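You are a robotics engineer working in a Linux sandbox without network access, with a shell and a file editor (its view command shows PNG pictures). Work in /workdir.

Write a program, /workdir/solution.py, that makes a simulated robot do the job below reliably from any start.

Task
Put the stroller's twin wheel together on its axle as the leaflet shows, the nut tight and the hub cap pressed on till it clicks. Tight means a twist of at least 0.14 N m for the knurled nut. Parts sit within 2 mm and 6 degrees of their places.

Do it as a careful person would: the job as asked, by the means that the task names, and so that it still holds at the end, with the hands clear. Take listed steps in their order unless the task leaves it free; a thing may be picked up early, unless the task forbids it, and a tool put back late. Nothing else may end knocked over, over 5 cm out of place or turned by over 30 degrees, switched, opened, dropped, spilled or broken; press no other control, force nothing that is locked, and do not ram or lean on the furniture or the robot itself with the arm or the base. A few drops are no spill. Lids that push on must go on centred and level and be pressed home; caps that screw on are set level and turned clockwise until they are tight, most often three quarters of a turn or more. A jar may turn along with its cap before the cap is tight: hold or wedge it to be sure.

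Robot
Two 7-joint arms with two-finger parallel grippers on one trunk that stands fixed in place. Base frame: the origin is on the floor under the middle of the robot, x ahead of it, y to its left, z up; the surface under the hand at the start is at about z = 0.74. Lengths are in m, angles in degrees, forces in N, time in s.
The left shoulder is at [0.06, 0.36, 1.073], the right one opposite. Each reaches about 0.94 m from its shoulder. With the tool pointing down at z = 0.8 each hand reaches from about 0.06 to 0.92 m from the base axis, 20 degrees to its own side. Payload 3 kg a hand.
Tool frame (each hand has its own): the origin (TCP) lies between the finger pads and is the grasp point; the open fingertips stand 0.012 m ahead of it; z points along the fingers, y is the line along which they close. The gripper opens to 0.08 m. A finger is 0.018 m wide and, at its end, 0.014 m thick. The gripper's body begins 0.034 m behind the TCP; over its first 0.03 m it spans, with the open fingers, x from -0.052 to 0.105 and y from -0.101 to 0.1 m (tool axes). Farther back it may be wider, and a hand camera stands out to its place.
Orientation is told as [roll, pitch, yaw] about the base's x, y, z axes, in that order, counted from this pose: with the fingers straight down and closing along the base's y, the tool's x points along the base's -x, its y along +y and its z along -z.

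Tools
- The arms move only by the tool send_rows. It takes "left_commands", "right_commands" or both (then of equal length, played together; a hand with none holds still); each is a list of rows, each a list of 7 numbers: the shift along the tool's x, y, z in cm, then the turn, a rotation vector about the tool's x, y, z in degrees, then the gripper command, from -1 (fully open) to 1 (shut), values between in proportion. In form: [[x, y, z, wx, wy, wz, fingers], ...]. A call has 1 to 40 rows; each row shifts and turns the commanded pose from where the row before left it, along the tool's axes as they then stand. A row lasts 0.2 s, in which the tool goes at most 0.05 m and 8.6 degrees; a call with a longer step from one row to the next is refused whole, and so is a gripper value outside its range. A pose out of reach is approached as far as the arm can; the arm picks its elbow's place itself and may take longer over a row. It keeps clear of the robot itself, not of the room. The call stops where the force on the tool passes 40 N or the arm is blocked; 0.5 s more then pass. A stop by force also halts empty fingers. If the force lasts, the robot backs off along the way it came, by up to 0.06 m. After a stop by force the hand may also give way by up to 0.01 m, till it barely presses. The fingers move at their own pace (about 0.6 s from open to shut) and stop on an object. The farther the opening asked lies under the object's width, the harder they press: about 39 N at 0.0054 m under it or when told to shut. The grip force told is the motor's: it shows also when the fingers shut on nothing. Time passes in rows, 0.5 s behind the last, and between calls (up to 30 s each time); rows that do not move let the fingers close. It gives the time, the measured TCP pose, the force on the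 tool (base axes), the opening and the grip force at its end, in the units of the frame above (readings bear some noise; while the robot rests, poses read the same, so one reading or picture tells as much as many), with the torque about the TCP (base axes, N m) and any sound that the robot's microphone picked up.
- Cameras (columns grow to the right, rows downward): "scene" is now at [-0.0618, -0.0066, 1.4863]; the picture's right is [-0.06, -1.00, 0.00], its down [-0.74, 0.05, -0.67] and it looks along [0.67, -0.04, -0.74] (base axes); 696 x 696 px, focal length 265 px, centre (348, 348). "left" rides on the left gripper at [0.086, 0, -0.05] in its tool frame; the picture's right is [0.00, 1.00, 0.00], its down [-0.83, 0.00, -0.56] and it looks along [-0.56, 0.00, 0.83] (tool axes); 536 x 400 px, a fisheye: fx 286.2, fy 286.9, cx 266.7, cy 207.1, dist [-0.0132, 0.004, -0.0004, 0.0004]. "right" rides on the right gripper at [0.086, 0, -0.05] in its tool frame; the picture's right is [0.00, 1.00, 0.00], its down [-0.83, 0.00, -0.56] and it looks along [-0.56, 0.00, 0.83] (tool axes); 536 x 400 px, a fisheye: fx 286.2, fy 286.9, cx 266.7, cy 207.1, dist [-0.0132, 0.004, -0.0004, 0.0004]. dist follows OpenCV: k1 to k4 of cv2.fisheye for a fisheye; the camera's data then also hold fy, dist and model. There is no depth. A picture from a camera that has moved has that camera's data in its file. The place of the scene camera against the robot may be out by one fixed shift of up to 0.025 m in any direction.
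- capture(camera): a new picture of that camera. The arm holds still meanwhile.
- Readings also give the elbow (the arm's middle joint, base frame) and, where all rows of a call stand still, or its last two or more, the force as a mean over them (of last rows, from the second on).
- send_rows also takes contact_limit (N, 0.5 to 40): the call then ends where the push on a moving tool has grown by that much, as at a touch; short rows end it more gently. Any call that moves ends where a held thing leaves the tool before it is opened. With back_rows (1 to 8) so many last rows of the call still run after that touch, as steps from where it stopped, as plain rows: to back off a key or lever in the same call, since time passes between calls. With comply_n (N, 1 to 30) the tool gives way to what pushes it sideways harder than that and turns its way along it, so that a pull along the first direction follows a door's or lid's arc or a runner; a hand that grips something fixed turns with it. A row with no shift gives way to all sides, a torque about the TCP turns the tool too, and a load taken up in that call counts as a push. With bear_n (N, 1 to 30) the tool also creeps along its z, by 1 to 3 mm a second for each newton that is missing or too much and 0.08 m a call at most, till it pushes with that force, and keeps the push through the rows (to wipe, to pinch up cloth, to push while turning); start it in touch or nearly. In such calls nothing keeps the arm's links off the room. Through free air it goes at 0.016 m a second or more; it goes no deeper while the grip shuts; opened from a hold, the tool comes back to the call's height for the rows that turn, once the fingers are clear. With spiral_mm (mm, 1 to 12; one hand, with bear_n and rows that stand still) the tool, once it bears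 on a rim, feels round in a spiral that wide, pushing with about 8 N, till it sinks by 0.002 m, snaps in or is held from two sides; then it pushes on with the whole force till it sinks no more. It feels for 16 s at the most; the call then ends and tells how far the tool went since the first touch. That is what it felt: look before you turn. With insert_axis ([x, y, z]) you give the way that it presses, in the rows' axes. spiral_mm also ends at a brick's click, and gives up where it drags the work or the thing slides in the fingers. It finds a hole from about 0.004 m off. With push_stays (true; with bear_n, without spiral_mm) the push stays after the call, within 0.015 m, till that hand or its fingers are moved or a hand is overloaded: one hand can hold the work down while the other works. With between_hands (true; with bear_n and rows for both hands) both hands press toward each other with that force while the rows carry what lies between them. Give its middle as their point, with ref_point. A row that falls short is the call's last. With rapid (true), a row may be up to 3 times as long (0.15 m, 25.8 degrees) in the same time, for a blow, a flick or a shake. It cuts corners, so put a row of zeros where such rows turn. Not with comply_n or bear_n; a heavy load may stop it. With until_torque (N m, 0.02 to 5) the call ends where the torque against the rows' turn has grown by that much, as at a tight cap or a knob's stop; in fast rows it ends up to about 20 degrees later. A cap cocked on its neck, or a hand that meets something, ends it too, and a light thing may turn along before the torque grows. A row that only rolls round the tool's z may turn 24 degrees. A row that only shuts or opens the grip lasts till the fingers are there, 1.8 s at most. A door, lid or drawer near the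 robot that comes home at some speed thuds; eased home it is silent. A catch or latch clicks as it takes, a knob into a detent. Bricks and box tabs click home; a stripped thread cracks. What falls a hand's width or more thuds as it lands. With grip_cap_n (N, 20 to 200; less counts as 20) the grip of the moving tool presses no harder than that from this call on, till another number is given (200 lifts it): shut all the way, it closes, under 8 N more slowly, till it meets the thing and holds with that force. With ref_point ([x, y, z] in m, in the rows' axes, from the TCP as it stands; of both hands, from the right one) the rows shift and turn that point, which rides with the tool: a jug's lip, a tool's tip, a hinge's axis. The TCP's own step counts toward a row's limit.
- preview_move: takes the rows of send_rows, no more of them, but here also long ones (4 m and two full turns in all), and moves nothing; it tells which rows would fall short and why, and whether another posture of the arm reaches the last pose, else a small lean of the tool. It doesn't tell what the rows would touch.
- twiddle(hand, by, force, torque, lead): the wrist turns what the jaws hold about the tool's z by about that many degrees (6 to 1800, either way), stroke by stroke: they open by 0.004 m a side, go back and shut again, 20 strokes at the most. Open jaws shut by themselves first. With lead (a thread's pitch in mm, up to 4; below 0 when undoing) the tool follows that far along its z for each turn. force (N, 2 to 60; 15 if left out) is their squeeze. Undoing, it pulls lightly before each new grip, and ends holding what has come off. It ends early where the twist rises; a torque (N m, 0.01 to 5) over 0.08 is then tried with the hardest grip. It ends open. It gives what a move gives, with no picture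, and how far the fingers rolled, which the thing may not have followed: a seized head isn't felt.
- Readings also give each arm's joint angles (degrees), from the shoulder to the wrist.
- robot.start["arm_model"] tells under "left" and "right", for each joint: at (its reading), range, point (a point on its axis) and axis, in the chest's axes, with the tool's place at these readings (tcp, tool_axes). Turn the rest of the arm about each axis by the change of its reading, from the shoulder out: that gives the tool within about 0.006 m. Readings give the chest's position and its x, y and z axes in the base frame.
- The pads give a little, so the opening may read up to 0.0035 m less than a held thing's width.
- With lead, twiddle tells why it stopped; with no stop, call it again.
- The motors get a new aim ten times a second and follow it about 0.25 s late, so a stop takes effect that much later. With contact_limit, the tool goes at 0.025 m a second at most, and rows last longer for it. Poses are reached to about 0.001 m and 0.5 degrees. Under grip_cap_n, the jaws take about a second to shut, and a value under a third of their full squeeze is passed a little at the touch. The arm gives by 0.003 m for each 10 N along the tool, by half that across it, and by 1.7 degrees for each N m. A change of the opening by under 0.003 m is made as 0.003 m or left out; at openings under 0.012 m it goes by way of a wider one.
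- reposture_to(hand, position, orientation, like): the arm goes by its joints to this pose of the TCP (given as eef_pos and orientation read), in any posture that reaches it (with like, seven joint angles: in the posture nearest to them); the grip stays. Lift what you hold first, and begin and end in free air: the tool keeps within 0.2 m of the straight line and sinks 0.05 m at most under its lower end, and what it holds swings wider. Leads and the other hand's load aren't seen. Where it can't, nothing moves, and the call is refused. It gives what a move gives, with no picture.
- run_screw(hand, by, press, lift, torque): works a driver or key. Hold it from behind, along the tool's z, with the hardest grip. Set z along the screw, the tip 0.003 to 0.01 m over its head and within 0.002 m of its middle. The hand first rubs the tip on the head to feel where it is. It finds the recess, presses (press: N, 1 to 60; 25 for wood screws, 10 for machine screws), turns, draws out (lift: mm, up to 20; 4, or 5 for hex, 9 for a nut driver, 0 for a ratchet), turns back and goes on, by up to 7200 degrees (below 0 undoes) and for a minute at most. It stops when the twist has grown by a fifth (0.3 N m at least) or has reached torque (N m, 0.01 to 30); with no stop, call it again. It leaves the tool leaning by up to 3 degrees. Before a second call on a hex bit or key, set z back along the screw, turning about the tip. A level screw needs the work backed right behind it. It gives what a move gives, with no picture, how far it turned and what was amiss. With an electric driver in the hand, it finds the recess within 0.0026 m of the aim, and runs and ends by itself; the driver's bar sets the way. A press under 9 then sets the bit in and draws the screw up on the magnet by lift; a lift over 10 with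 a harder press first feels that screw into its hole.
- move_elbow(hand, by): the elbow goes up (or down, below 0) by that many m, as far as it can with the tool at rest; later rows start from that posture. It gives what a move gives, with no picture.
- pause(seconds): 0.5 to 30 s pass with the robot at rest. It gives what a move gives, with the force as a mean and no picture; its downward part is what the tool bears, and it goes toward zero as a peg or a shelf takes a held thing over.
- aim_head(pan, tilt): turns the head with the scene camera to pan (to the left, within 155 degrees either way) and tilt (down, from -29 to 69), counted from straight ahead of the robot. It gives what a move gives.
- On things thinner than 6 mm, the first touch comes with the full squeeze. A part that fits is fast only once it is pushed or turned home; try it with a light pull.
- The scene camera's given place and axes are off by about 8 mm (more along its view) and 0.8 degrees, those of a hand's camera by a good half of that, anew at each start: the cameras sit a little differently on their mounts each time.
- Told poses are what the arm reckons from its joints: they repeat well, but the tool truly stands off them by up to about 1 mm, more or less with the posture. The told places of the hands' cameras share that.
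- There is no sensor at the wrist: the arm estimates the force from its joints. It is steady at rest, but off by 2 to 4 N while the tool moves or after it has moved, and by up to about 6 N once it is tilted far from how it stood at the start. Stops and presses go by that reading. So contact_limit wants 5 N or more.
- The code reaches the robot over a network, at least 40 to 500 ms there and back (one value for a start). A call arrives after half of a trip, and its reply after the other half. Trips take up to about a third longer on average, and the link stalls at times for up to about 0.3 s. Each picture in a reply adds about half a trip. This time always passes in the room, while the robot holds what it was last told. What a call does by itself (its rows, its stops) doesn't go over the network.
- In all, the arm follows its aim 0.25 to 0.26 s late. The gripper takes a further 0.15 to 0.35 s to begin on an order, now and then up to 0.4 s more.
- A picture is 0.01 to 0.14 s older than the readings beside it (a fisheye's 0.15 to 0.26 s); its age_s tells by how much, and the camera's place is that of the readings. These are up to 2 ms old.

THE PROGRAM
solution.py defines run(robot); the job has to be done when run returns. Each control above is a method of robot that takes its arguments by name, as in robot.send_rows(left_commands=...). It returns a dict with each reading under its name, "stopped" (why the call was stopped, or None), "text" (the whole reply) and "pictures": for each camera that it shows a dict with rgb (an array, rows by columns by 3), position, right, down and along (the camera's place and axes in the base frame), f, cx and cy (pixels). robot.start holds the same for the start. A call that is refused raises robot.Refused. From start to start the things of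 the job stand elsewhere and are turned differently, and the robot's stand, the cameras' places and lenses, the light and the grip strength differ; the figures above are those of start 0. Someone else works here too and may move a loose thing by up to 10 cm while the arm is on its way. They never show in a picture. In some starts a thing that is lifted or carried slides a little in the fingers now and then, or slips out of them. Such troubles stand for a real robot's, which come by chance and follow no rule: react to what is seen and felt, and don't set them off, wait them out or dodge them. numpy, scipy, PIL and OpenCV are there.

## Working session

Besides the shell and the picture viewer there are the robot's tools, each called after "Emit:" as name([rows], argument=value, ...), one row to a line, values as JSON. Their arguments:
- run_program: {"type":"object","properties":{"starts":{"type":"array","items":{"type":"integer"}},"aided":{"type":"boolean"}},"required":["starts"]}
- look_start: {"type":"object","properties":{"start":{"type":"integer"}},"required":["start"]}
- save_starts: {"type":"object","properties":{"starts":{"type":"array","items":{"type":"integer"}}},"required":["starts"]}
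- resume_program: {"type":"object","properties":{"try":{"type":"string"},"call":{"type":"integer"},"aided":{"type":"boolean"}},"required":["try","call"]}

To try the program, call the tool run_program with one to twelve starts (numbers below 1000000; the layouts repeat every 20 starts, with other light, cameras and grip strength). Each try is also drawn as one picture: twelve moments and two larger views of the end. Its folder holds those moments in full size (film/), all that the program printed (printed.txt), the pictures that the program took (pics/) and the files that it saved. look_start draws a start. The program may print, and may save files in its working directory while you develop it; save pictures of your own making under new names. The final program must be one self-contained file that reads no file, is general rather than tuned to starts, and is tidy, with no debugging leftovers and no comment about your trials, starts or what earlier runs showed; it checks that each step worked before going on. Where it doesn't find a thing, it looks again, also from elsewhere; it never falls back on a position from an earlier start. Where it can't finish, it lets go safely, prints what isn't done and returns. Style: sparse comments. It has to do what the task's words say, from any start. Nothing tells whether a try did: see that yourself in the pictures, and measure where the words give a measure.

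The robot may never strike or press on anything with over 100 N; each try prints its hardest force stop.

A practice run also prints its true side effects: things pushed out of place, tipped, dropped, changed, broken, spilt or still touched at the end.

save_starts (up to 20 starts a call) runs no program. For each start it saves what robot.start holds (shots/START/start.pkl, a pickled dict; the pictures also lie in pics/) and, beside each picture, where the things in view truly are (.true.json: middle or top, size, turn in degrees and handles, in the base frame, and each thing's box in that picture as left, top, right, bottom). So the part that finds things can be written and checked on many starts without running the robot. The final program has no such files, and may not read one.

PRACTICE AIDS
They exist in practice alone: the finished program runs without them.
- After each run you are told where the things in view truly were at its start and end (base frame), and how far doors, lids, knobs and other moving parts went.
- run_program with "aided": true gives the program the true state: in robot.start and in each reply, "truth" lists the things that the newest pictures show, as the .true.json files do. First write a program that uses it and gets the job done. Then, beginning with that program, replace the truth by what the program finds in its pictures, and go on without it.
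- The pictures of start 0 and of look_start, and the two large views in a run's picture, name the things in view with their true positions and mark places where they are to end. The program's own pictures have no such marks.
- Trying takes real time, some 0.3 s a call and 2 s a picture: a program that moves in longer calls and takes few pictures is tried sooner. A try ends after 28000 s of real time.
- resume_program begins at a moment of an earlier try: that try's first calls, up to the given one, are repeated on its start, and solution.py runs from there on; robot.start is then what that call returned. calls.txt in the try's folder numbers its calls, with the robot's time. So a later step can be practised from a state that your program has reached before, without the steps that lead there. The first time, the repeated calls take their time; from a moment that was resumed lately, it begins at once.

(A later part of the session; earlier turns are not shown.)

```bash
cd /workdir; cat src/10_vision.py src/20_find.py
```

```text
"""Puts the stroller's twin wheel together on its axle, in the order of the leaflet."""
from contextlib import suppress
from copy import copy
from dataclasses import dataclass, field, replace
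from functools import cached_property
from itertools import product

import cv2
import numpy as np
from scipy.spatial.transform import Rotation

MM = 0.001
TABLE = 0.74
BOARD = 0.75
STAND = 0.758
UP = np.array([0.0, 0.0, 1.0])
TOOL_DOWN = np.diag([-1.0, 1.0, -1.0])
FINGERTIP = 12 * MM
SIDE = {"left": 1, "right": -1}


class Setback(Exception):
    """A step did not work out; it may be tried again."""


def unit(v):
    return v / (np.linalg.norm(v, axis=-1, keepdims=True) + 1e-12)


def turn(rotvec):
    return Rotation.from_rotvec(rotvec).as_matrix()


def yaw_turn(degrees):
    return turn(np.radians(degrees) * UP)


def swing(a, b):
    """Rotation vector of the shortest turn from direction a to direction b."""
    normal = np.cross(a, b)
    return unit(normal) * np.arctan2(np.linalg.norm(normal), a @ b)


def angle(a, b):
    return np.degrees(np.linalg.norm(swing(a, b)))


def apart(a, b):
    return np.linalg.norm((np.asarray(a)[..., :2] - np.asarray(b)[..., :2]), axis=-1)


@dataclass
class Pose:
    p: np.ndarray
    R: np.ndarray = field(default_factory=lambda: np.eye(3))

    def __matmul__(self, other):
        return Pose(self.place(other.p), self.R @ other.R)

    def inverse(self):
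        return Pose(-self.p @ self.R, self.R.T)

    def place(self, points):
        return points @ self.R.T + self.p

    def local(self, points):
        return (points - self.p) @ self.R

    def moved(self, step):
        return Pose(self.p + step[:3], turn(step[3:]) @ self.R)

    def shifted(self, shift):
        return Pose(self.p + shift, self.R)

    def step_from(self, other):
        return np.r_[self.p - other.p, Rotation.from_matrix(self.R @ other.R.T).as_rotvec()]

    @property
    def axis(self):
        return self.R[:, 2]

    @property
    def tilt(self):
        return angle(self.axis, UP)


# ---------------------------------------------------------------- pictures

class View:
    """A fisheye picture of a hand camera, with the pose of the tool that took it."""

    def __init__(self, picture, tool, opening, mount_fix, cast=None):
        self.picture, self.tool, self.opening, self.cast = picture, tool, opening, cast
        self.rgb = np.asarray(picture["rgb"], np.float32)
        axes = np.array([picture["right"], picture["down"], picture["along"]]).T
        self.told = Pose(np.array(picture["position"], float), Rotation.from_matrix(axes).as_matrix())
        self.remount(mount_fix)

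    def remount(self, fix):
        self.camera = self.told @ Pose(fix[:3], turn(fix[3:]))

    def in_hand(self):
        """The same view with the tool's frame for its world."""
        view = copy(self)
        view.camera, view.tool = self.tool.inverse() @ self.camera, Pose(np.zeros(3))
        return view

    def project(self, points):
        pic = self.picture
        q = self.camera.local(points)
        r = np.hypot(q[..., 0], q[..., 1]) + 1e-12
        t = np.arctan2(r, q[..., 2])
        scale = t * np.polyval([*pic["dist"][::-1], 1.0], t * t) / r
        return np.stack([pic["f"] * scale * q[..., 0] + pic["cx"],
                         pic["fy"] * scale * q[..., 1] + pic["cy"]], -1)

    def sample(self, uv, image=None, method=cv2.INTER_CUBIC):
        uv = uv.astype(np.float32)
        return cv2.remap(self.rgb if image is None else image, uv[..., 0], uv[..., 1],
                         method, borderMode=cv2.BORDER_REPLICATE)

    @cached_property
    def slopes(self):
        """Colour gradients along columns and rows, as contrasts."""
        smooth = cv2.GaussianBlur(self.rgb, (0, 0), 0.9)
        level = cv2.GaussianBlur(smooth.mean(-1), (0, 0), 2.5)[..., None] + 25
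        return [cv2.Sobel(smooth, cv2.CV_32F, *d) / 4 / level for d in ((1, 0), (0, 1))]

    def along_sight(self, point, z):
        """The point at height z that looks the same as the given one."""
        ray = point - self.camera.p
        return self.camera.p + ray * (z - self.camera.p[2]) / ray[2]

    def sees(self, points, margin=1 * MM):
        """Which points lie in the picture and are not hidden by the gripper."""
        uv = self.project(points)
        rows, cols = self.rgb.shape[:2]
        seen = (np.abs(uv - [cols / 2, rows / 2]) < [cols / 2 - 3, rows / 2 - 3]).all(-1)
        seen &= np.hypot(uv[..., 0] - self.picture["cx"], uv[..., 1] - self.picture["cy"]) < 295
        eye = self.tool.local(self.camera.p)
        ray = self.tool.local(points) - eye
        seen &= ray[..., 2] > -0.40 * ray[..., 0]
        inward = 1 / np.where(np.abs(ray) < 1e-9, 1e-9, ray)
        half = self.opening / 2
        for side in (1, -1):
            for out0, out1, z0, z1 in ((0, 15, -10, 12), (9, 30, -34, -4)):
                low = np.array([-9 * MM - margin, side * (half + out0 * MM - margin), z0 * MM - margin])
                high = np.array([9 * MM + margin, side * (half + out1 * MM + margin), z1 * MM + margin])
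                a, b = (low - eye) * inward, (high - eye) * inward
                enter, leave = np.minimum(a, b).max(-1), np.maximum(a, b).min(-1)
                seen &= (enter > leave) | (enter > 1) | (leave < 0)
        return seen


# ---------------------------------------------------------------- part models

ANY = (0.0, 0.0, 0.0)
BRIGHTER = (0.58, 0.58, 0.58)
DARKER = (-0.58, -0.58, -0.58)
WARMER = (0.7, 0.0, -0.7)
COOLER = (-0.7, 0.0, 0.7)
BLUER = (-0.2, 0.0, 1.0)
LESS_RED = (-0.82, 0.41, 0.41)
NEAR, FAR = 1, -1


@dataclass
class Circle:
    """A circular edge (mm from the middle of the top face); tint is the colour change outward."""
    radius: float
    z: float = 0.0
    tint: tuple = ANY
    count: int = 48
    half: int = 0

    def points(self, eye):
        phi = (np.arange(self.count) + 0.5) * 2 * np.pi / self.count
        out = np.stack([np.cos(phi), np.sin(phi), 0 * phi], -1)
        at = (self.radius * out + self.z * UP) * MM
        sight = unit(eye - at)
        shown = self.half * (sight * out).sum(-1) > 0.1 if self.half else sight[:, 2] > 0.12
        return at[shown], np.cross(UP, out)[shown], out[shown]


@dataclass
class Wall:
    """The two outlines of a cylinder between two heights."""
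    radius: float
    top: float
    bottom: float
    tint: tuple = ANY
    count: int = 8

    def points(self, eye):
        radius, away = self.radius * MM, np.hypot(eye[0], eye[1])
        if away < 1.2 * radius or away < 0.25 * np.linalg.norm(eye):
            return (np.zeros((0, 3)),) * 3
        phi = np.arctan2(eye[1], eye[0]) + np.repeat([1, -1], self.count) * np.arccos(radius / away)
        out = np.stack([np.cos(phi), np.sin(phi), 0 * phi], -1)
        z = np.tile(np.linspace(self.top, self.bottom, self.count), 2)
        return radius * out + z[:, None] * MM * UP, np.tile(UP, (len(z), 1)), out


@dataclass(eq=False)
class Kind:
    """A kind of part, with its frame in the middle of its top face.

    The jaws take it across width and down to depth, under a handle that may stand up from that face.
    Seen from above, it has bands of colour (with their radii in mm and a weight) at the height bands_at.
    On the axle it is told by its mark: a circle of one colour, and the least share of its edges.
    """
    name: str
    radius: float
    height: float
    width: float
    depth: float
    bands: list
    edges: list
    held_edges: list = None
    mark: tuple = None
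    rests_on: float = BOARD
    handle: float = 0.0
    bands_at: float = 0.0

    @property
    def sweep(self):
        return PEDAL + 14 * MM if self is BRACKET else self.radius


RIM = Circle(56, -1.5, BRIGHTER, count=96)
ROD = Wall(4, 85, 20, count=16)
TYRE = 57 * MM
PEDAL = 81 * MM

WHEEL = Kind("loose wheel", 70 * MM, 26 * MM, 34.5 * MM, 5.5 * MM,
             bands=[("dark", 51.5, 55, 0.5), ("pale", 58, 66, 0.5), ("pale", 30, 54, -0.5)],
             edges=[RIM], mark=("dark", 53.5, -1.5, 0.6))
AXLE = replace(WHEEL, name="axle wheel", width=8 * MM, depth=22 * MM, handle=88 * MM)
TWIN = replace(AXLE, name="twin wheel", depth=8 * MM, edges=[replace(RIM, z=73.5)], bands_at=75 * MM)
FASTENED = replace(TWIN, width=27 * MM, depth=10 * MM, handle=92 * MM)
RING = Kind("brake ring", 26 * MM, 8 * MM, 51 * MM, 6.5 * MM,
            bands=[("red", 6, 22, 1), ("red", 31, 36, -1)],
            edges=[Circle(21.1, 0, LESS_RED, count=60), Circle(4.3, -0.2, BRIGHTER, count=24)],
            mark=("red", 15, 0, 0.3))
WASHER = Kind("washer", 10.5 * MM, 3 * MM, 20 * MM, 6 * MM,
              bands=[("pale", 5.5, 9, 1), ("pale", 12, 15, -1), ("pale", 0, 2.5, -0.5), ("dark", 0, 2.5, -0.3)],
              edges=[Circle(10.5, 0.2, DARKER), Circle(4.5, 0.2, BRIGHTER, count=24)],
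              held_edges=[Circle(10.2, 0.3, half=FAR), Circle(10.3, -2.7, half=NEAR),
                          Circle(4.5, 0, half=NEAR, count=24), Circle(4.5, -2.4, half=FAR, count=24)],
              mark=("pale", 7.7, 0, 0.45), rests_on=STAND)
BEARING = Kind("bearing", 11 * MM, 7 * MM, 21 * MM, 8 * MM,
               bands=[("seal", 6.5, 9, 1.3), ("seal", 12, 16, -1), ("seal", 0, 4, -0.5)],
               edges=[Circle(9.3, 0.5, COOLER), Circle(6, 0.5, WARMER, count=32)],
               held_edges=[Circle(10.3, 0.1, half=FAR), Circle(10.65, -6.4, half=NEAR),
                           Circle(9.2, 0.35, COOLER), Circle(6.1, 0.3, WARMER, count=32)],
               mark=("seal", 7.7, 0.4, 0.35), rests_on=STAND)
SPACER = Kind("spacer sleeve", 7 * MM, 22 * MM, 13 * MM, 18 * MM,
              bands=[("brass", 0, 6.5, 1), ("brass", 18, 24, -1), ("other", 18, 24, -0.4)], bands_at=-10 * MM,
              edges=[Circle(6.4, 0, BLUER, half=FAR, count=32), Circle(6.4, -21.5, BLUER, half=NEAR, count=32),
                     Wall(6.6, -3, -19, BLUER, count=10), Circle(4.1, -0.2, BRIGHTER, count=24)],
              mark=("amber", 6.5, -7, 0.12))
BRACKET = Kind("leg bracket", 19 * MM, 32 * MM, 37.5 * MM, 9 * MM,
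               bands=[("red", 0, 9, 1), ("red", 22, 28, -1)], bands_at=-13 * MM,
               edges=[Circle(18.9, 0.4), Circle(11.15, 0, BRIGHTER), Circle(8, -5.5, count=24)],
               held_edges=[Circle(18.2, 0.7, half=FAR), Circle(18.8, -0.15, half=NEAR), Circle(11, -0.35, BRIGHTER),
                           Circle(7.1, -5.5, half=FAR, count=24), Wall(18.8, -14, -28)],
               mark=("grey", 15, 0, 0.3))
NUT = Kind("knurled nut", 14 * MM, 12 * MM, 27 * MM, 9 * MM,
           bands=[("grey", 6.5, 11.5, 0.7), ("dark", 0, 2.5, 0.2), ("grey", 19, 23, -0.5), ("other", 21, 27, -0.5)],
           edges=[Circle(13.55, 0), Circle(4.4, -0.3, BRIGHTER, count=24)],
           held_edges=[Circle(13.45, 0.3, half=FAR), Circle(13.75, -11.1, half=NEAR),
                       Circle(4.05, -0.5, BRIGHTER, count=24)],
           mark=("grey", 12.3, 0, 0.45))
CAP = Kind("hub cap", 22 * MM, 29 * MM, 43 * MM, 14 * MM,
           bands=[("grey", 0, 18, 1), ("other", 35, 42, -1.2), ("dark", 0, 18, -2)], bands_at=-13 * MM,
           edges=[Circle(21.4, -1.6, half=FAR), Circle(22.2, -29, half=NEAR), Wall(22.1, -5, -26, count=10)],
           mark=("grey", 19, -1, 0.55))
PEG = Kind("peg", 4 * MM, 8 * MM, 0, 0, bands=[("wood", 0, 2.5, 1), ("wood", 11, 15, -1)], edges=[])

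# The leaflet's order, with the height of each part's top over the hub of the axle wheel.
STEPS = [(RING, 8 * MM), (WASHER, 11 * MM), (BEARING, 18 * MM), (SPACER, 40 * MM), (BRACKET, 45 * MM),
         (BEARING, 47 * MM), (WASHER, 50 * MM), (WHEEL, 75 * MM), (WASHER, 78 * MM), (NUT, 92 * MM), (CAP, 98 * MM)]


# ---------------------------------------------------------------- fitting models to edges

class Trace:
    """The edges of a model that a view should show, and where it shows them."""

    def __init__(self, edges, pose, view):
        eye = pose.local(view.camera.p)
        parts = [e.points(eye) for e in edges]
        at, along, out = (np.concatenate([p[i] for p in parts]) for i in range(3))
        edge = np.concatenate([np.full(len(p[0]), i) for i, p in enumerate(parts)])
        seen = view.sees(pose.place(at))
        self.view, self.at, self.edge = view, at[seen], edge[seen]
        self.tint = np.array([e.tint for e in edges])[self.edge]
        self.uv, ahead, outside = (view.project(pose.place(self.at + 1e-4 * d))
                                   for d in (0, along[seen], out[seen]))
        normal = unit(ahead - self.uv)[:, ::-1] * [1, -1]
        self.normal = normal * np.where((normal * (outside - self.uv)).sum(-1) < 0, -1, 1)[:, None]

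    def strength(self, change):
        tint = self.tint[:, None, :]
        return np.where(tint.any(-1), (change * tint).sum(-1), np.linalg.norm(change, axis=-1))

    def sweep(self, pose, shifts):
        """How well the picture's gradients suit the model at each shift from the pose."""
        if len(self.at) < 12:
            return np.zeros(len(shifts))
        uv = self.view.project(pose.place(self.at)[:, None] + shifts)
        gx, gy = (self.view.sample(uv, g, cv2.INTER_LINEAR) for g in self.view.slopes)
        nx, ny = self.normal.T[:, :, None, None].astype(np.float32)
        excess = self.strength(gx * nx + gy * ny) - np.linalg.norm(gx * ny - gy * nx, axis=-1)
        return np.sqrt((excess / 0.4).clip(0, 1)).sum(0) / max(len(self.at), 40)

    def measure(self, reach):
        """Finds the edge along each normal; found holds the weights of the points."""
        self.target, self.found = self.uv, np.zeros(len(self.uv))
        if not len(self.uv):
            return self
        steps = np.arange(-np.ceil(reach) - 1.5, np.ceil(reach) + 1.6, 0.5)
        line = self.uv[:, None] + steps[:, None] * self.normal[:, None]
        across = self.normal[:, None, ::-1] * [1, -1]
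        colour = sum(self.view.sample(line + k * across) for k in (-1, 0, 1)) / 3
        size = self.strength(colour[:, 4:] - colour[:, :-4])
        contrast = size / (colour.mean((1, 2))[:, None] + 25)
        steps = steps[3:-3]
        before, here, after = size[:, :-2], size[:, 1:-1], size[:, 2:]
        merit = np.sqrt(contrast[:, 1:-1].clip(0, 1.5)) * np.exp(-0.5 * (steps / reach) ** 2)
        merit *= (here >= before) & (here > after)
        pick = np.arange(len(merit)), merit.argmax(1)
        shift = 0.25 * (before[pick] - after[pick]) / np.minimum(before[pick] - 2 * here[pick] + after[pick], -1e-6)
        self.target = self.uv + (steps[pick[1]] + shift.clip(-0.3, 0.3))[:, None] * self.normal
        self.found = (merit[pick] > 0) * ((contrast[:, 1:-1][pick] - 0.05) / 0.15).clip(0, 1)
        return self

    def misses(self, pose):
        return ((self.view.project(pose.place(self.at)) - self.target) * self.normal).sum(-1)

    def weights(self, pose, limit):
        return self.found * (1 - (self.misses(pose) / limit) ** 2).clip(0) ** 2


def gauss_newton(residuals, x, steps=1):
    for _ in range(steps):
        r = residuals(x)
        jacobian = np.stack([(residuals(x + d) - r) / 1e-6 for d in 1e-6 * np.eye(len(x))], -1)
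< truncated lines 349-368 >
...            return np.concatenate([w * t.misses(tried) for w, t in zip(roots, traces)]
                                      + [tried.step_from(expected) / spread])

            pose = pose.moved(gauss_newton(residuals, np.zeros(6)))
    agree = np.concatenate([t.weights(pose, 1.5) for t in traces])
    return pose, agree.sum() / max(len(agree), 24)


def lattice(spans, step):
    """Shifts on a regular grid, given in mm."""
    axes = [np.arange(-(s // step), s // step + 1) * step * MM for s in spans]
    return np.stack(np.meshgrid(*axes), -1).reshape(-1, 3)


def best_guesses(edges, view, guesses, shifts, keep):
    """Slides each guess to where it suits the view best, and keeps the best of them."""
    ranked = []
    for guess in guesses:
        scores = Trace(edges, guess, view).sweep(guess, shifts)
        ranked.append((scores.max(), guess.shifted(shifts[scores.argmax()])))
    return [pose for _, pose in sorted(ranked, key=lambda r: -r[0])[:keep]]
# ---------------------------------------------------------------- finding things by colour

def ramp(value, zero, one):
    return np.clip((value - zero) / (one - zero), 0, 1)


def tones(rgb):
    """Warmth, rosiness and lightness of colours."""
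    r, g, b = np.moveaxis(np.log(rgb.clip(0) + 8), -1, 0)
    return np.stack([(r - b) / 2, r + b - 2 * g, (r + g + b) / 3], -1)


def colour_cast(views):
    """A camera's tones of a neutral grey, taken from the blue board."""
    seen = np.concatenate([tones(v.rgb[:280:4, ::4]).reshape(-1, 3) for v in views])
    blue = seen[(seen[:, 0] < -0.07) & (seen[:, 2] > 4.0)]
    return np.median(blue, 0) + [0.20, 0.01, 0] if len(blue) > 200 else np.array([0.02, 0.02, 4.65])


def colours(rgb, cast):
    warm, rosy, light = np.moveaxis(tones(rgb) - cast.astype(np.float32), -1, 0)
    neutral = ramp(np.abs(warm), 0.15, 0.08) * ramp(np.abs(rosy), 0.2, 0.1)
    red, brass = ramp(rosy, 0.35, 0.6), ramp(rosy, -0.35, -0.6)
    wood = ramp(warm, 0.12, 0.2) * ramp(warm, 0.62, 0.52) * ramp(rosy, -0.03, -0.09) * (1 - brass)
    board = ramp(warm, -0.09, -0.14) * ramp(light, -1.3, -1.0)
    return {"red": red, "brass": brass, "wood": wood, "board": board, "other": 1 - wood - board,
            "seal": ramp(warm, 0.05, 0.15) * (1 - wood) * (1 - red) * (1 - brass),
            "amber": ramp(warm, 0.4, 0.6) * (1 - red),
            "grey": neutral * ramp(light, -0.75, -0.5),
            "pale": neutral * ramp(light, -0.4, -0.1),
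            "dark": ramp(light, -0.35, -0.65)}


class Grid:
    """A raster over the table: rows run along x and columns along y."""

    def __init__(self, low, high, cell):
        self.low, self.cell = np.array(low, float), cell
        self.shape = tuple(((np.array(high) - self.low) / cell).astype(int) + 1)

    def points(self, z):
        xy = np.moveaxis(np.indices(self.shape), 0, -1) * self.cell + self.low
        return np.dstack([xy, np.full(self.shape, z)])

    def index(self, points):
        cells = np.rint((points[..., :2] - self.low) / self.cell).astype(int)
        return cells[..., 0].clip(0, self.shape[0] - 1), cells[..., 1].clip(0, self.shape[1] - 1)

    def top_view(self, view, z):
        """The colour classes as they would lie at height z, and where they are seen."""
        points = self.points(z)
        seen = view.sees(points[::3, ::3], margin=4 * MM).repeat(3, 0).repeat(3, 1)
        return colours(view.sample(view.project(points)), view.cast), seen[:self.shape[0], :self.shape[1]]

    def band(self, inner, outer):
        n = int(outer * MM / self.cell) + 1
        r = np.hypot(*np.mgrid[-n:n + 1, -n:n + 1]) * self.cell / MM
        soft = self.cell / MM / 2
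        kernel = ramp(r, outer + soft, outer - soft) * (ramp(r, inner - soft, inner + soft) if inner else 1)
        return (kernel / kernel.sum()).astype(np.float32)


WORK_LOW, WORK_HIGH = np.array([0.25, -0.7]), np.array([1.05, 0.7])


@dataclass(eq=False)
class Thing:
    kind: Kind
    pose: Pose
    score: float = 0.0
    view: View = None
    lost: bool = False

    @property
    def middle(self):
        return self.pose.place(-self.kind.height / 2 * UP)

    @property
    def top(self):
        return self.pose.place(self.kind.handle * UP)

    @property
    def foot(self):
        """The height of its lowest point."""
        kind, slant = self.kind, np.sin(np.radians(self.pose.tilt))
        return self.middle[2] - min(kind.radius, TYRE) * slant - kind.height / 2 * abs(self.pose.axis[2])

    @property
    def lying(self):
        return self.pose.tilt > 60

    def lose(self, near):
        self.pose, self.lost = Pose(np.r_[near[:2], BOARD + self.kind.height]), True

    def discs(self):
        """Upright cylinders that hold its shape, each as the middle of its top and a radius."""
        kind, pose = self.kind, self.pose
        top = 2 * self.middle[2] - self.foot
        slant = np.sin(np.radians(pose.tilt))
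        shape = [(np.r_[self.middle[:2], top], np.hypot(kind.radius, kind.height / 2 * slant))]
        if kind.handle:
            shape += [(pose.place(z * kind.handle * UP), 5 * MM) for z in (0.4, 0.7, 1)]
        if kind is BRACKET:
            shape += [(pose.place(np.array([x, 0, -4]) * MM), 12 * MM) for x in range(-84, 76, 6)]
            shape += [(pose.place(np.array([PEDAL, 0, 0])), 19 * MM)]
        return [] if self.lost else shape


def sightings(kind, view, around=None, span=0.14):
    """The places in a view whose colours suit a kind of part, the best first."""
    centre, span = (view.camera.p, 0.42) if around is None else (around, span + kind.radius)
    low, high = np.maximum(centre[:2] - span, WORK_LOW), np.minimum(centre[:2] + span, WORK_HIGH)
    grid = Grid(low, np.maximum(high, low + 0.05), 1.3 * MM if kind.radius < 15 * MM else 2 * MM)
    z = kind.rests_on + kind.height + kind.bands_at
    classes, seen = grid.top_view(view, z)
    seen = seen.astype(np.float32)
    score, cover = 0, 1
    for colour, inner, outer, weight in kind.bands:
        kernel = grid.band(inner, outer)
        shown = cv2.filter2D(seen, -1, kernel, borderType=cv2.BORDER_CONSTANT)
        amount = cv2.filter2D(classes[colour] * seen, -1, kernel, borderType=cv2.BORDER_CONSTANT)
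        score, cover = score + weight * amount / np.maximum(shown, 0.3), np.minimum(cover, shown)
    score = cv2.GaussianBlur(score * ramp(cover, 0.45, 0.85), (0, 0), 1.0)
    size = 2 * int(max(kind.radius, 15 * MM) / grid.cell) + 1
    peaks = (score > 0.25) & (score >= cv2.dilate(score, np.ones((size, size), np.uint8)))
    places = grid.points(z)
    found = [Thing(kind, Pose(places[i, j]), float(score[i, j]), view) for i, j in np.argwhere(peaks)]
    if kind is BRACKET:
        found = [bracket_from_pedal(t, grid, classes["pale"] * seen) for t in found]
    return sorted(found, key=lambda t: -t.score)


def bracket_from_pedal(pedal, grid, pale):
    """Follows the pale bar that leaves the red pedal. The bracket's x axis points at the pedal."""
    yaws = np.radians(np.arange(0, 360, 2))
    along = np.stack([np.cos(yaws), np.sin(yaws)], -1)[:, None, None]
    across = along[..., ::-1] * [-1, 1]
    lengths = np.r_[22:66:4, 98:160:4][:, None, None] * MM

    def amount(offsets):
        at = pedal.pose.p[:2] - lengths * along + np.array(offsets)[:, None] * MM * across
        return pale[grid.index(at)].mean((1, 2))

    bar = amount([-8, -4, 0, 4, 8]) - 0.6 * amount([-30, -24, 24, 30]) - 0.1 * amount([-16, 16])
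    best = bar.argmax()
    R = turn(yaws[best] * UP)
    top = pedal.pose.p - PEDAL * R[:, 0]
    top[2] = BOARD + BRACKET.height
    return Thing(BRACKET, Pose(top, R), min(pedal.score + 0.3, 1.0) * bar[best], pedal.view)


# ---------------------------------------------------------------- measuring a part's pose

def resting(kind, axis, level, sighting):
    """The pose of a part with that axis which rests at that level, where it was sighted."""
    thing = Thing(kind, Pose(np.zeros(3), turn(swing(UP, axis)) @ sighting.pose.R))
    middle_z = level + thing.middle[2] - thing.foot
    shown = (kind.height / 2 + kind.bands_at) * axis
    if kind is BRACKET:
        return thing.pose.shifted(np.r_[sighting.pose.p[:2], middle_z] - thing.middle * UP)
    return thing.pose.shifted(sighting.view.along_sight(sighting.pose.p, middle_z + shown[2]) - shown - thing.middle)


def locate(sighting, views, lowest):
    """Fits a sighted part, which may lie level, lean on an edge or lie on its side, but not under the lowest level."""
    kind, edges = sighting.kind, sighting.kind.edges
    levels = [z for z in (TABLE, BOARD, STAND) if lowest <= z <= kind.rests_on]
    compass = [yaw_turn(a)[:, 0] for a in range(0, 360, 15)]
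    lean = np.arcsin(min(0.5, (BOARD - TABLE) / (1.33 * kind.radius)))
    guesses = [resting(kind, turn(k * lean * d) @ UP, lowest, sighting) for k in (0.75, 1.3) for d in compass[::3]]
    if kind is SPACER:
        guesses = [resting(kind, d, z, sighting) for d in compass[:12] for z in levels]
    shifts = lattice((21, 21, 0) if kind is BRACKET else (12, 12, 0), 1.2)
    reaches = (5, 3, 2, 1.5, 1.2)

    def settled(pose):
        thing = Thing(kind, pose, view=sighting.view)
        level = min(levels, key=lambda z: abs(z - thing.foot))
        axis = UP if pose.tilt < 45 else unit(pose.axis * [1, 1, 0])
        if angle(axis, pose.axis) < min(6.0, 0.45 * np.degrees(lean)) and abs(level - thing.foot) < 4.5 * MM:
            thing.pose = Pose(pose.p, turn(swing(pose.axis, axis)) @ pose.R)
            thing.pose = thing.pose.shifted((level - thing.foot) * UP)
            spread = leeway(5, 5, 0.01, 0.01, 0.01, 1) if axis is UP else leeway(5, 5, 0.3, 1, 1, 10)
            thing.pose, _ = fit(edges, views, thing.pose, spread)
            thing.score = fit(edges, views, thing.pose, leeway(1, 1, 0.5, 0.5, 0.5, 1), reaches=reaches[2:])[1] + 0.03
        else:
            thing.pose, share = fit(edges, views, pose, leeway(5, 5, 5, 10, 10, 1), reaches=reaches[3:])
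            thing.score = share - 0.1 * ramp(lowest - thing.foot, 2 * MM, 6 * MM)
        return thing

    starts = best_guesses(edges, sighting.view, [resting(kind, UP, z, sighting) for z in levels], shifts, 3)
    starts += best_guesses(edges, sighting.view, guesses, shifts, 3)
    spread = leeway(5, 5, 3, 6, 6, 10 if kind is SPACER else 1)
    return max((settled(fit(edges, views, s, spread, reaches=reaches)[0]) for s in starts), key=lambda t: t.score)


def colour_share(kind, pose, views):
    """How much of a part on the axle shows the colour that it should have."""
    colour, radius, z, _ = kind.mark
    shares = []
    for view in views:
        near = pose.local(view.camera.p) * [1, 1, 0]
        points = pose.place(Circle(radius, z, half=NEAR).points(10 * near)[0])
        shares.append(colours(view.sample(view.project(points)[None]), view.cast)[colour].mean())
    return np.mean(shares)


def height_on_axle(kind, seat, tip, views):
    """How far above its seat a part sits on the axle, or None if it is not there."""
    edges = kind.held_edges if kind in (NUT, BRACKET) else kind.edges
    rises = np.arange(0, tip[2] + kind.height - seat.p[2], 1 * MM)[:, None] * UP
    cocked = [Pose(seat.p, turn(np.radians(14) * yaw_turn(a)[:, 0])) for a in range(0, 360, 60)]
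    found = []
    for start in [seat] + best_guesses(edges, views[0], [seat] + cocked, rises, 3):
        pose, share = fit(edges, views, start, leeway(0.7, 0.7, 3, 4, 4, 1))
        colour = colour_share(kind, pose, views)
        note("     dz %.1f dxy %.1f tilt %.1f share %.2f colour %.2f" % ((pose.p[2] - seat.p[2]) / MM, apart(pose.p, seat.p) / MM, pose.tilt, share, colour))
        if share > kind.mark[3] and colour > 0.5 and apart(pose.p, seat.p) < 5 * MM:
            found.append((share + 0.1 * (start is seat), pose.p[2] - seat.p[2]))
    return max(found)[1] if found else None


def pedal_turn(bracket, view):
    """The bracket's pose turned about its boss till its x axis points at the pedal."""
    turns = [bracket.R @ yaw_turn(a) for a in range(-24, 25)]
    patch = lattice((6, 12, 0), 3) + [PEDAL, 0, -3 * MM]
    points = np.array([patch @ R.T + bracket.p for R in turns])
    red = (colours(view.sample(view.project(points)), view.cast)["red"] * view.sees(points)).mean(1)
    best = np.flatnonzero(red >= 0.9 * red.max())
    return Pose(bracket.p, turns[best[len(best) // 2]]) if red.max() > 0.6 else bracket


def fit_in_hand(kind, hold, views):
    """Where a part lies between the jaws: it is centred there, but may have slid down or swung."""
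    views, edges = [v.in_hand() for v in views], kind.held_edges or kind.edges
    pivot = hold.place(-min(kind.height, kind.depth) / 2 * UP)
    swung = [Pose(pivot + R @ (hold.p - pivot), R @ hold.R)
             for R in (turn([0, np.radians(a), 0]) for a in np.arange(-28, 29, 4))]
    shifts = lattice((1.2, 0, 7.2), 0.6)
    best, share = fit(edges, views, hold, leeway(0.4, 0.4, 0.7, 0.7, 1.5, 0.7))
    merit = share + 0.05
    for start in best_guesses(edges, views[-1], swung, shifts, 5):
        expected = min(swung, key=lambda pose: angle(pose.axis, start.axis))
        pose, found = fit(edges, views, start, leeway(0.6, 0.4, 5, 0.7, 6, 0.7), expected)
        doubt = 0.003 * angle(pose.axis, hold.axis) + 8 * abs(pose.p[2] - hold.p[2])
        if found - doubt > merit:
            best, share, merit = pose, found, found - doubt
    return best, share


def rod_share(wheel, views):
    """How plainly an axle stands up from a wheel."""
    shares = []
    for view in views:
        pose, share = fit([RIM], [view], wheel.pose, leeway(9, 9, 9, 5, 5, 1), reaches=(14, 9, 5, 3, 2))
        if share > 0.5:
            pose, _ = fit([RIM, ROD], [view], pose, leeway(9, 9, 9, 5, 5, 1), reaches=(2, 1.5))
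            shares += list(Trace([ROD], pose, view).measure(1.2).weights(pose, 1.5))
    return sum(shares) / max(len(shares), 16)


def calibrate(views, guess, fix, level):
    """Finds how a camera sits on its hand from views of one wheel. Returns the fix and the share of rim found."""
    def wheel(x):
        thing = Thing(AXLE, Pose(guess.p, turn(np.r_[x[9:], 0])))
        return thing.pose.shifted(x[6:9] + (level - thing.foot) * UP)

    x = np.r_[fix, np.zeros(3), swing(UP, guess.axis)[:2]]
    spread = np.r_[leeway(8, 8, 10, 1, 1, 1), 0.05, 0.05, 1e-5, 0.2, 0.2]
    for reach in (18, 14, 10, 6, 4, 2, 1.5, 1.5):
        for view in views:
            view.remount(x[:6])
        traces = [Trace([RIM], wheel(x), v).measure(reach) for v in views]
        roots = [np.sqrt(t.weights(wheel(x), 1.5 * reach)) for t in traces]

        def residuals(y):
            for view in views:
                view.remount(y[:6])
            pose = wheel(y)
            return np.concatenate([w * t.misses(pose) for w, t in zip(roots, traces)] + [y / spread])

        x = gauss_newton(residuals, x, 2)
    residuals(x)
    return x[:6], wheel(x), np.concatenate([t.weights(wheel(x), 1.0) for t in traces]).mean()
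```

```bash
cd /workdir; sed -n 340,372p src/10_vision.py; cat src/30_bench.py src/40_arm.py
```

```text
    def weights(self, pose, limit):
        return self.found * (1 - (self.misses(pose) / limit) ** 2).clip(0) ** 2


def gauss_newton(residuals, x, steps=1):
    for _ in range(steps):
        r = residuals(x)
        jacobian = np.stack([(residuals(x + d) - r) / 1e-6 for d in 1e-6 * np.eye(len(x))], -1)
        x = x - np.linalg.lstsq(jacobian, r, rcond=None)[0]
    return x


def leeway(x, y, z, roll, pitch, yaw):
    """Spread of a pose, from mm and degrees."""
    return np.r_[np.array([x, y, z]) * MM, np.radians([roll, pitch, yaw])]


def fit(edges, views, pose, spread, expected=None, reaches=(3, 2, 1.5, 1.2)):
    """Draws a pose onto the edges in the views. Returns it and the share of edges found."""
    expected = expected or pose
    for reach in reaches:
        traces = [Trace(edges, pose, v).measure(reach) for v in views]
        for limit in (2.0 * reach, 1.0 * reach):
            roots = [np.sqrt(t.weights(pose, limit)) for t in traces]

            def residuals(step):
                tried = pose.moved(step)
                return np.concatenate([w * t.misses(tried) for w, t in zip(roots, traces)]
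                                      + [tried.step_from(expected) / spread])

            pose = pose.moved(gauss_newton(residuals, np.zeros(6)))
    agree = np.concatenate([t.weights(pose, 1.5) for t in traces])
# ---------------------------------------------------------------- the workbench

LOOSE = (WHEEL, BRACKET, RING, WASHER, BEARING, CAP, SPACER, NUT)
SHOULDER = {hand: np.array([0.06, 0.36 * side, 1.073]) for hand, side in SIDE.items()}
ELBOW_ROOM = 0.61
LEAFLET_SLOPE = np.tan(np.radians(70))


def shared_room(places):
    """How far places lie inside the region where both hands can work."""
    reach = np.maximum(*(apart(places, shoulder) for shoulder in SHOULDER.values()))
    return np.minimum.reduce([0.77 - reach, 0.15 - np.abs(places[..., 1]), places[..., 0] - 0.38])


class Bench:
    """What is known of the table: its surfaces, what stands at the back and where the parts are."""

    def __init__(self, views, axle=None):
        self.grid = Grid(WORK_LOW, WORK_HIGH + [0.1, 0], 2 * MM)
        self.axle, self.things, self.stack = axle, [axle] if axle else [], []
        self.stands, self.bumps = [], []
        board, wood, neutral = (np.zeros(self.grid.shape, np.float32) for _ in range(3))
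        for view in views:
            classes, seen = self.grid.top_view(view, BOARD)
            board = np.maximum(board, classes["board"] * seen)
            classes, seen = self.grid.top_view(view, TABLE)
            wood = np.maximum(wood, classes["wood"] * seen)
            neutral = np.maximum(neutral, classes["grey"] * seen)
        self.on_board = self.rectangle(board > 0.5)
        self.bare = np.where(self.on_board, board > 0.5, wood > 0.5)
        self.floor = np.where(self.on_board, BOARD, TABLE)
        places = self.grid.points(0)
        self.centre = places[self.on_board].mean(0)
        self.aside = np.abs(places[..., 1] - self.centre[1])
        self.fixed = np.maximum(self.floor, self.backdrop(neutral)) + (self.aside > ELBOW_ROOM)

    @staticmethod
    def rectangle(blue):
        blue = cv2.morphologyEx(blue.astype(np.uint8), cv2.MORPH_OPEN, np.ones((5, 5), np.uint8))
        count, labels, stats, _ = cv2.connectedComponentsWithStats(blue)
        if count < 2:
            raise Setback("the board with the parts is not to be seen")
        areas = stats[1:, cv2.CC_STAT_AREA]
        large = np.isin(labels, 1 + np.flatnonzero(areas > 0.2 * areas.max()))
        corners = cv2.boxPoints(cv2.minAreaRect(cv2.findNonZero(large.astype(np.uint8))))
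        return cv2.fillConvexPoly(np.zeros(blue.shape, np.uint8), np.rint(corners).astype(np.int32), 1) > 0

    def backdrop(self, neutral):
        """Heights of the leaflet and of whatever else is heaped behind the board."""
        cell = self.grid.cell
        rows, columns = (np.arange(n) for n in self.grid.shape)
        back = np.median([c.max() for c in map(np.flatnonzero, self.on_board.T) if len(c)])
        self.back = self.grid.low[0] + back * cell
        ahead = cv2.blur((~self.bare).astype(np.float32), (1, 20), anchor=(0, 0))
        blocked = (ahead > 0.85) & ~self.bare & (rows[:, None] > back + 2)
        foot = np.where(blocked.any(0), blocked.argmax(0), rows[-1]).astype(float)
        sheet = cv2.blur(neutral, (5, 25), anchor=(2, 0))[foot.astype(int), columns] > 0.6
        sheet &= (foot < back + 0.12 / cell) & self.on_board.any(0)
        if sheet.sum() > 40:
            lines = [foot[c] + s * (columns - c) for s in np.arange(-0.2, 0.2, 0.01) for c in columns[sheet][::8]]
            line = max(lines, key=lambda f: (np.abs(f - foot)[sheet] < 1.5).sum() - (foot - f > 3)[sheet].sum())
            first, last = columns[sheet][[0, -1]]
            sheet[max(first - 4, 0):last + 5] = True
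            foot[sheet] = line[sheet]
        leaflet = ((rows[:, None] - foot + 2) * cell * LEAFLET_SLOPE).clip(0, 0.28)
        heap = (1.3 * self.inset(rows[:, None] >= foot)).clip(0, 0.10)
        return TABLE + np.where(sheet, leaflet, heap)

    @property
    def next_kind(self):
        return STEPS[min(len(self.stack), len(STEPS) - 1)][0]

    def without(self, thing):
        """The bench as it would be with a thing taken off it."""
        bench = copy(self)
        bench.things = [t for t in self.things if t is not thing]
        bench.stack = [] if thing is self.axle else self.stack
        return bench

    def heights(self, margin, extra=(), swept=True):
        """A height map of everything, grown sideways by the margin. Parts on the axle may point any way."""
        grown = int(round(margin / self.grid.cell))
        heights = cv2.dilate(self.fixed.astype(np.float32), np.ones((2 * grown + 1,) * 2, np.uint8))
        discs = [d for t in self.things for d in t.discs()] + list(extra)
        discs += [(top, 7 * MM) for top in self.stands] + [(top, 10 * MM) for top in self.bumps]
        discs += [(self.axle.pose.p + seat * UP, kind.sweep if swept else kind.radius) for kind, seat in self.stack]
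        for top, radius in discs:
            n = int((radius + margin) / self.grid.cell) + 2
            i, j = self.grid.index(top)
            i, j = np.ogrid[max(i - n, 0):min(i + n, heights.shape[0]), max(j - n, 0):min(j + n, heights.shape[1])]
            x, y = self.grid.low - top[:2]
            inside = np.hypot(x + i * self.grid.cell, y + j * self.grid.cell) < radius + margin
            heights[i, j] = np.where(inside, np.maximum(heights[i, j], top[2]), heights[i, j])
        return heights

    def unexplained(self, sightings):
        """Leaves out sightings off the table, and those that are really something else that is known."""
        heights = self.heights(5 * MM, swept=False)
        heights[heights <= STAND + 1 * MM] = 0
        table = cv2.blur(self.bare.astype(np.float32), (101, 101)) > 0.25
        others = [t.middle for t in self.things if not t.lost]
        levels = np.arange(BOARD + 5 * MM, 0.88, 3 * MM)

        def explained(s):
            shown = [s.pose.p] + [s.pose.place(np.array([PEDAL, 0, BRACKET.bands_at]))] * (s.kind is BRACKET)
            lines = np.array([s.view.along_sight(point, z) for point in shown for z in levels])
            return (heights[self.grid.index(lines)] > lines[:, 2]).any() or any(apart(s.pose.p, p) < 0.013 for p in others)

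        return [s for s in sightings if table[self.grid.index(s.pose.p)] and not explained(s)]

    def candidates(self, kind, views, around=None):
        """Sightings of a kind, one for each place, ranked by how well the steeper views agree."""
        found = self.unexplained([s for v in views for s in sightings(kind, v, around)])
        for s in found:
            s.score *= 1 - 0.3 * ramp(angle(s.view.camera.p - s.pose.p, UP), 20, 60)
        places = []
        for s in sorted(found, key=lambda s: -s.score):
            if all(apart(s.pose.p, other.pose.p) > max(1.5 * kind.radius, 0.02) for other in places):
                places.append(s)
        return places

    def find_axle(self, views):
        """Tells the wheel with the axle from the loose one."""
        wheels = self.candidates(WHEEL, views)[:3]
        for wheel in wheels:
            wheel.pose = resting(WHEEL, UP, self.level_for(WHEEL, wheel.pose.p), wheel)
        rods = [rod_share(wheel, views) for wheel in wheels]
        note("rods", np.round(rods, 2))
        if max(rods, default=0) < 0.45:
            raise Setback("the wheel with the axle is not to be seen")
        self.axle = Thing(AXLE, wheels[int(np.argmax(rods))].pose)
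        self.things.append(self.axle)

    def find_parts(self, views):
        """Lists all parts, each at its likeliest place, or as lost."""
        for kind in LOOSE:
            found = self.candidates(kind, views)
            for _ in range(sum(k is kind for k, _ in STEPS)):
                thing = found.pop(0) if found else Thing(kind, Pose(self.centre), lost=True)
                if not thing.lost:
                    thing.pose = resting(kind, UP, self.level_for(kind, thing.pose.p), thing)
                self.things.append(thing)
        stands = [t for t in self.things if t.kind.rests_on == STAND and not t.lost]
        stands += [t for t in self.candidates(PEG, views) if self.lowest_near(t.pose.p, 0.02) == BOARD]
        self.stands = [np.r_[t.pose.p[:2], STAND] for t in stands]

    def add_to_axle(self, thing, seat):
        self.things.remove(thing)
        self.stack.append((thing.kind, seat))
        self.axle.kind = {WHEEL: TWIN, NUT: FASTENED}.get(thing.kind, self.axle.kind)

    def level_for(self, kind, place):
        return kind.rests_on if self.on_board[self.grid.index(place)] else TABLE

    def lowest_near(self, place, distance):
        return BOARD if self.inset(self.on_board)[self.grid.index(place)] > distance else TABLE

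    def lift_needed(self, heights, points):
        """How far each set of points has to rise to clear a height map."""
        return (heights[self.grid.index(points)] - points[..., 2]).max(-1)

    def inset(self, region):
        """How far each cell of a region lies from its edge."""
        return cv2.distanceTransform(region.astype(np.uint8), cv2.DIST_L2, 5) * self.grid.cell

    def free_spots(self, thing, least=0.0):
        """Bare, level places for a thing, at least so far from its old one, the most convenient first."""
        radius = thing.kind.sweep
        places = self.grid.points(0) + self.floor[..., None] * UP
        own = [apart(places, top) < size + 20 * MM for top, size in thing.discs()]
        bare = cv2.medianBlur(np.any([self.bare, *own], 0).astype(np.uint8), 3) > 0
        level = np.maximum(self.inset(bare & self.on_board), self.inset(bare & ~self.on_board))
        room = self.inset(self.without(thing).heights(0) < self.floor + 2 * MM)
        reach = np.minimum(*(apart(places, shoulder) for shoulder in SHOULDER.values()))
        way = apart(places, thing.pose.p)
        cost = way + 0.06 * ~self.on_board + 4 * (radius + 30 * MM - level).clip(0)
        allowed = (room > radius + 15 * MM) & (level > min(radius + 8 * MM, 65 * MM)) & (way >= least)
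        allowed &= (places[..., 0] > 0.38) & (self.aside < 0.42)
        if thing is self.axle:
            cost += 3 * (0.17 - room).clip(0) + 3 * (0.07 - shared_room(places)).clip(0)
            allowed &= shared_room(places) > 0.02
        else:
            cost += 5 * (radius + (0.11 if thing.lying else 0.05) - room).clip(0) + 4 * (0.52 - reach).clip(0)
            allowed &= (reach < 0.72) & (apart(places, self.axle.pose.p) > 0.2) & (places[..., 0] < self.back - 0.11)
        spots = []
        while allowed.any() and len(spots) < (24 if thing.lying else 6):
            best = np.unravel_index(np.where(allowed, cost, np.inf).argmin(), cost.shape)
            spots.append(places[best])
            allowed &= apart(places, places[best]) > 0.04
        return spots
# ---------------------------------------------------------------- the arms

OPEN = 0.08
TRAVEL = 0.92
WRIST_REACH = 0.708
ACROSS = 0.18
TWIST = 150
TOUCH = 7


def tool_pose(p, yaw=0.0, pitch=0.0, roll=0.0):
    return Pose(np.array(p, float), Rotation.from_euler("xyz", [roll, pitch, yaw], degrees=True).as_matrix() @ TOOL_DOWN)


def box_points(x, y, z):
    return np.stack(np.meshgrid(x, y, z), -1).reshape(-1, 3) * MM


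def finger_points(inner, opening):
    """The space that the fingers take between two openings."""
    near, far = inner / 2 / MM, opening / 2 / MM
    tips = box_points([-9, -4.5, 0, 4.5, 9], np.linspace(near, far + 14, 8), [12])
    shanks = np.r_[box_points([-9, 0, 9], [far + 18], [-2]), box_points([-10, 0, 10], [far + 22, far + 30], [-16])]
    return np.r_[tips, shanks, tips * [1, -1, 1], shanks * [1, -1, 1]]


def body_points():
    palm = box_points(np.linspace(-56, 105, 12), np.linspace(-101, 101, 15), [-34])
    flanks = np.r_[box_points([-56, 112], np.linspace(-101, 101, 15), [-64, -95]),
                   box_points(np.linspace(-56, 105, 12), [-101, 101], [-64, -95])]
    phi = np.radians(np.arange(0, 360, 10))
    wrist = [np.c_[r * np.cos(phi), r * np.sin(phi), np.full(36, z)] * MM
             for r, z in ((60, -120), (60, -140), (110, -160), (130, -180), (140, -210), (140, -250))]
    return np.concatenate([palm, flanks, *wrist])


BODY = body_points()


class Arm:
    def __init__(self, robot, hand, readings):
        self.robot, self.hand, self.readings = robot, hand, readings
        self.shoulder = SHOULDER[hand]
        self.aim = self.pose
        self.opening = OPEN
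        self.mount_fix, self.cast = np.zeros(6), None
        self.thing, self.hold = None, None
        self.heard = ""
        self.home = tool_pose([0.5, 0.38 * SIDE[hand], 0.98], -90 * SIDE[hand])

    def read(self, name):
        return self.readings[f"{self.hand}_{name}"]

    @property
    def pose(self):
        roll, pitch, yaw = self.read("orientation")
        return tool_pose(self.read("eef_pos"), yaw, pitch, roll)

    @property
    def width(self):
        return self.read("grip_width")

    @property
    def carried(self):
        """The held thing, where it is now."""
        return Thing(self.thing.kind, self.pose @ self.hold)

    def middle_yaw(self, p):
        """The yaw at which the wrist is in the middle of its range."""
        return np.degrees(np.arctan2(p[1] - self.shoulder[1], p[0] - self.shoulder[0])) - 45 * SIDE[self.hand]

    def angles(self, pose):
        roll, pitch, yaw = Rotation.from_matrix(pose.R @ TOOL_DOWN).as_euler("xyz", degrees=True)
        middle = self.middle_yaw(pose.p - 0.2 * pose.axis)
        return np.array([middle + (yaw - middle + 180) % 360 - 180, pitch, roll])

    def stretch(self, pose):
        """The distance from the shoulder to the wrist that a pose calls for."""
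        to_wrist = pose.p - 0.207 * pose.axis - self.shoulder
        along = to_wrist @ pose.axis
        return np.hypot(along, np.sqrt(to_wrist @ to_wrist - along ** 2) - 0.088)

    def twist(self, pose):
        return self.angles(pose)[0] - self.middle_yaw(pose.p - 0.2 * pose.axis)

    def strain(self, pose):
        """How awkward a low pose is. A wrist far out to the side, or in line with the forearm, swings the elbow out."""
        wrist = (pose.p - 0.2 * pose.axis - self.shoulder) * [1, 1, 0]
        bend = 115 * (np.linalg.norm(wrist) - 0.345) - np.degrees(np.arcsin(pose.axis @ unit(wrist)))
        return 0.3 * max(0, 15 - bend) + 20 * max(0, wrist[1] * SIDE[self.hand] + 0.04)

    def reaches(self, pose):
        return (self.stretch(pose) <= WRIST_REACH and abs(self.twist(pose)) <= TWIST + 1
                and pose.p[1] * SIDE[self.hand] > -ACROSS)

    def path(self, start, goal, step=0.04, turn_step=8.0):
        a, b = self.angles(start), self.angles(goal)
        n = max(1, int(np.ceil(max(np.linalg.norm(goal.p - start.p) / step, np.linalg.norm(b - a) * 1.05 / turn_step))))
        return [tool_pose(start.p + (goal.p - start.p) * k / n, *(a + (b - a) * k / n)) for k in range(1, n + 1)]

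    def call(self, control, **arguments):
        """Runs one of the robot's controls. Returns why it stopped early, if it did."""
        try:
            reply = control(**arguments)
        except self.robot.Refused as refusal:
            self.aim = self.pose
            raise Setback(f"the robot refused a move ({refusal})") from refusal
        self.readings.update(reply)
        self.heard += reply.get("heard") or ""
        if reply["stopped"]:
            self.aim = self.pose
        if self.thing and not self.spans(self.thing.kind):
            thing, self.thing = self.thing, None
            thing.lose((self.pose @ self.hold).p)
            raise Setback(f"the {thing.kind.name} slipped out of the fingers")
        return reply["stopped"]

    def send(self, steps, **options):
        """Plays steps, each a shift and a turn in the tool's axes."""
        fingers = float(np.clip(1 - 2 * self.opening / OPEN, -1, 1))
        rows = [[*map(float, 100 * s[:3]), *map(float, np.degrees(s[3:])), fingers] for s in np.array(steps)]
        for first in range(0, len(rows), 40):
            stopped = self.call(self.robot.send_rows, **{f"{self.hand}_commands": rows[first:first + 40]}, **options)
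            if "out of reach" in self.readings["text"]:
                self.aim = self.pose
                raise Setback(f"the {self.hand} hand could not reach its aim")
            if stopped:
                return stopped
        return None

    def lift_elbow(self):
        self.call(self.robot.move_elbow, hand=self.hand, by=0.1)

    def straighten(self):
        """In free air, brings an elbow that has drifted sideways back over the line to the wrist."""
        joints = np.array(self.read("joint angles"))
        if abs(joints[2]) > 15:
            wrist = self.aim.p - 0.2 * self.aim.axis - self.shoulder
            upright = np.array([-SIDE[self.hand] * np.degrees(np.arctan2(wrist[1], wrist[0])), 0])
            joints[[0, 2]] = upright + 0.3 * (upright - joints[[0, 2]])
            self.call(self.robot.reposture_to, hand=self.hand, position=self.aim.p.tolist(),
                      orientation=self.angles(self.aim)[::-1].tolist(), like=joints.tolist())
            note("   posture", np.round(self.read("joint angles")), np.round((self.pose.p - self.aim.p) / MM, 1))

    def move(self, goal, step=0.04, rest=0, **options):
        poses = [self.aim, *self.path(self.aim, goal, step)]
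        steps = [(a.inverse() @ b).step_from(Pose(np.zeros(3))) for a, b in zip(poses, poses[1:])]
        self.aim = goal
        return self.send(steps + [np.zeros(6)] * rest, **options)

    def rest(self, rows=1, **options):
        return self.send(np.zeros((rows, 6)), **options)

    def settle(self):
        """In free air, trims the commands until the tool stands at its aim."""
        for gain in (0.8, 0.5, 0.4, 0.3, 0.3):
            error = (self.pose.inverse() @ self.aim).step_from(Pose(np.zeros(3)))
            off, askew = np.linalg.norm(error[:3] * [1, 1, 0.4]), np.degrees(np.linalg.norm(error[3:]))
            if off > 0.012 or askew > 5:
                self.aim = self.pose
                raise Setback(f"the {self.hand} hand fell short of its aim")
            if off < 0.35 * MM and askew < 0.7:
                return
            self.send([gain * error * np.repeat([1, askew > 0.4], 3), np.zeros(6)])

    def rise(self, z, step=0.02):
        if z > self.aim.p[2]:
            self.move(self.aim.shifted((z - self.aim.p[2]) * UP), step)

    def lower(self, goal, step=4 * MM, force=TOUCH):
        """Goes to the goal, feeling its way. Tells whether it met something."""
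        return bool(self.move(goal, step, contact_limit=force))

    def bear(self, steps, force, **options):
        stopped = self.send(steps, bear_n=force, **options)
        self.aim = self.pose
        return stopped

    def feel_round(self, width):
        """Bears down and feels for a hole in a spiral of that many mm."""
        self.bear(np.zeros((2, 6)), 7, spiral_mm=width, insert_axis=(-UP @ self.aim.R).tolist())

    def jaws(self, opening):
        self.opening = min(opening, OPEN)
        self.rest(2)

    def spans(self, kind):
        return abs(self.width - kind.width) < 4 * MM

    def clasp(self, thing):
        """Shuts the jaws on a thing that stands between them. They centre it and square it up."""
        hold, opening = self.pose.inverse() @ thing.pose, self.opening
        self.jaws(0)
        if not self.spans(thing.kind):
            width = self.width
            self.jaws(opening)
            raise Setback(f"the fingers closed to {width / MM:.0f} mm on the {thing.kind.name}")
        if thing.lying and hold.axis[0] < 0:
            hold = hold @ Pose(-thing.kind.height * UP, turn([np.pi, 0, 0]))
        square = turn(swing(hold.axis, unit(hold.axis * [1, 0, 1])))
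        self.thing, self.hold = thing, Pose(hold.p * [1, 0, 1], square @ hold.R)

    def unclasp(self):
        width = self.thing.kind.width if self.thing else self.width
        if self.thing:
            self.thing.pose, self.thing = self.carried.pose, None
        self.jaws(width + 11 * MM)

    def withdraw(self):
        self.rest(2)
        self.rise(min(self.aim.p[2] + 0.03, TRAVEL), 6 * MM)
        self.rise(TRAVEL)

    def let_go(self):
        self.unclasp()
        self.withdraw()

    def look(self):
        self.rest(2)
        picture = self.robot.capture(camera=self.hand)["pictures"][self.hand]
        return View(picture, self.pose, self.width, self.mount_fix, self.cast)
```

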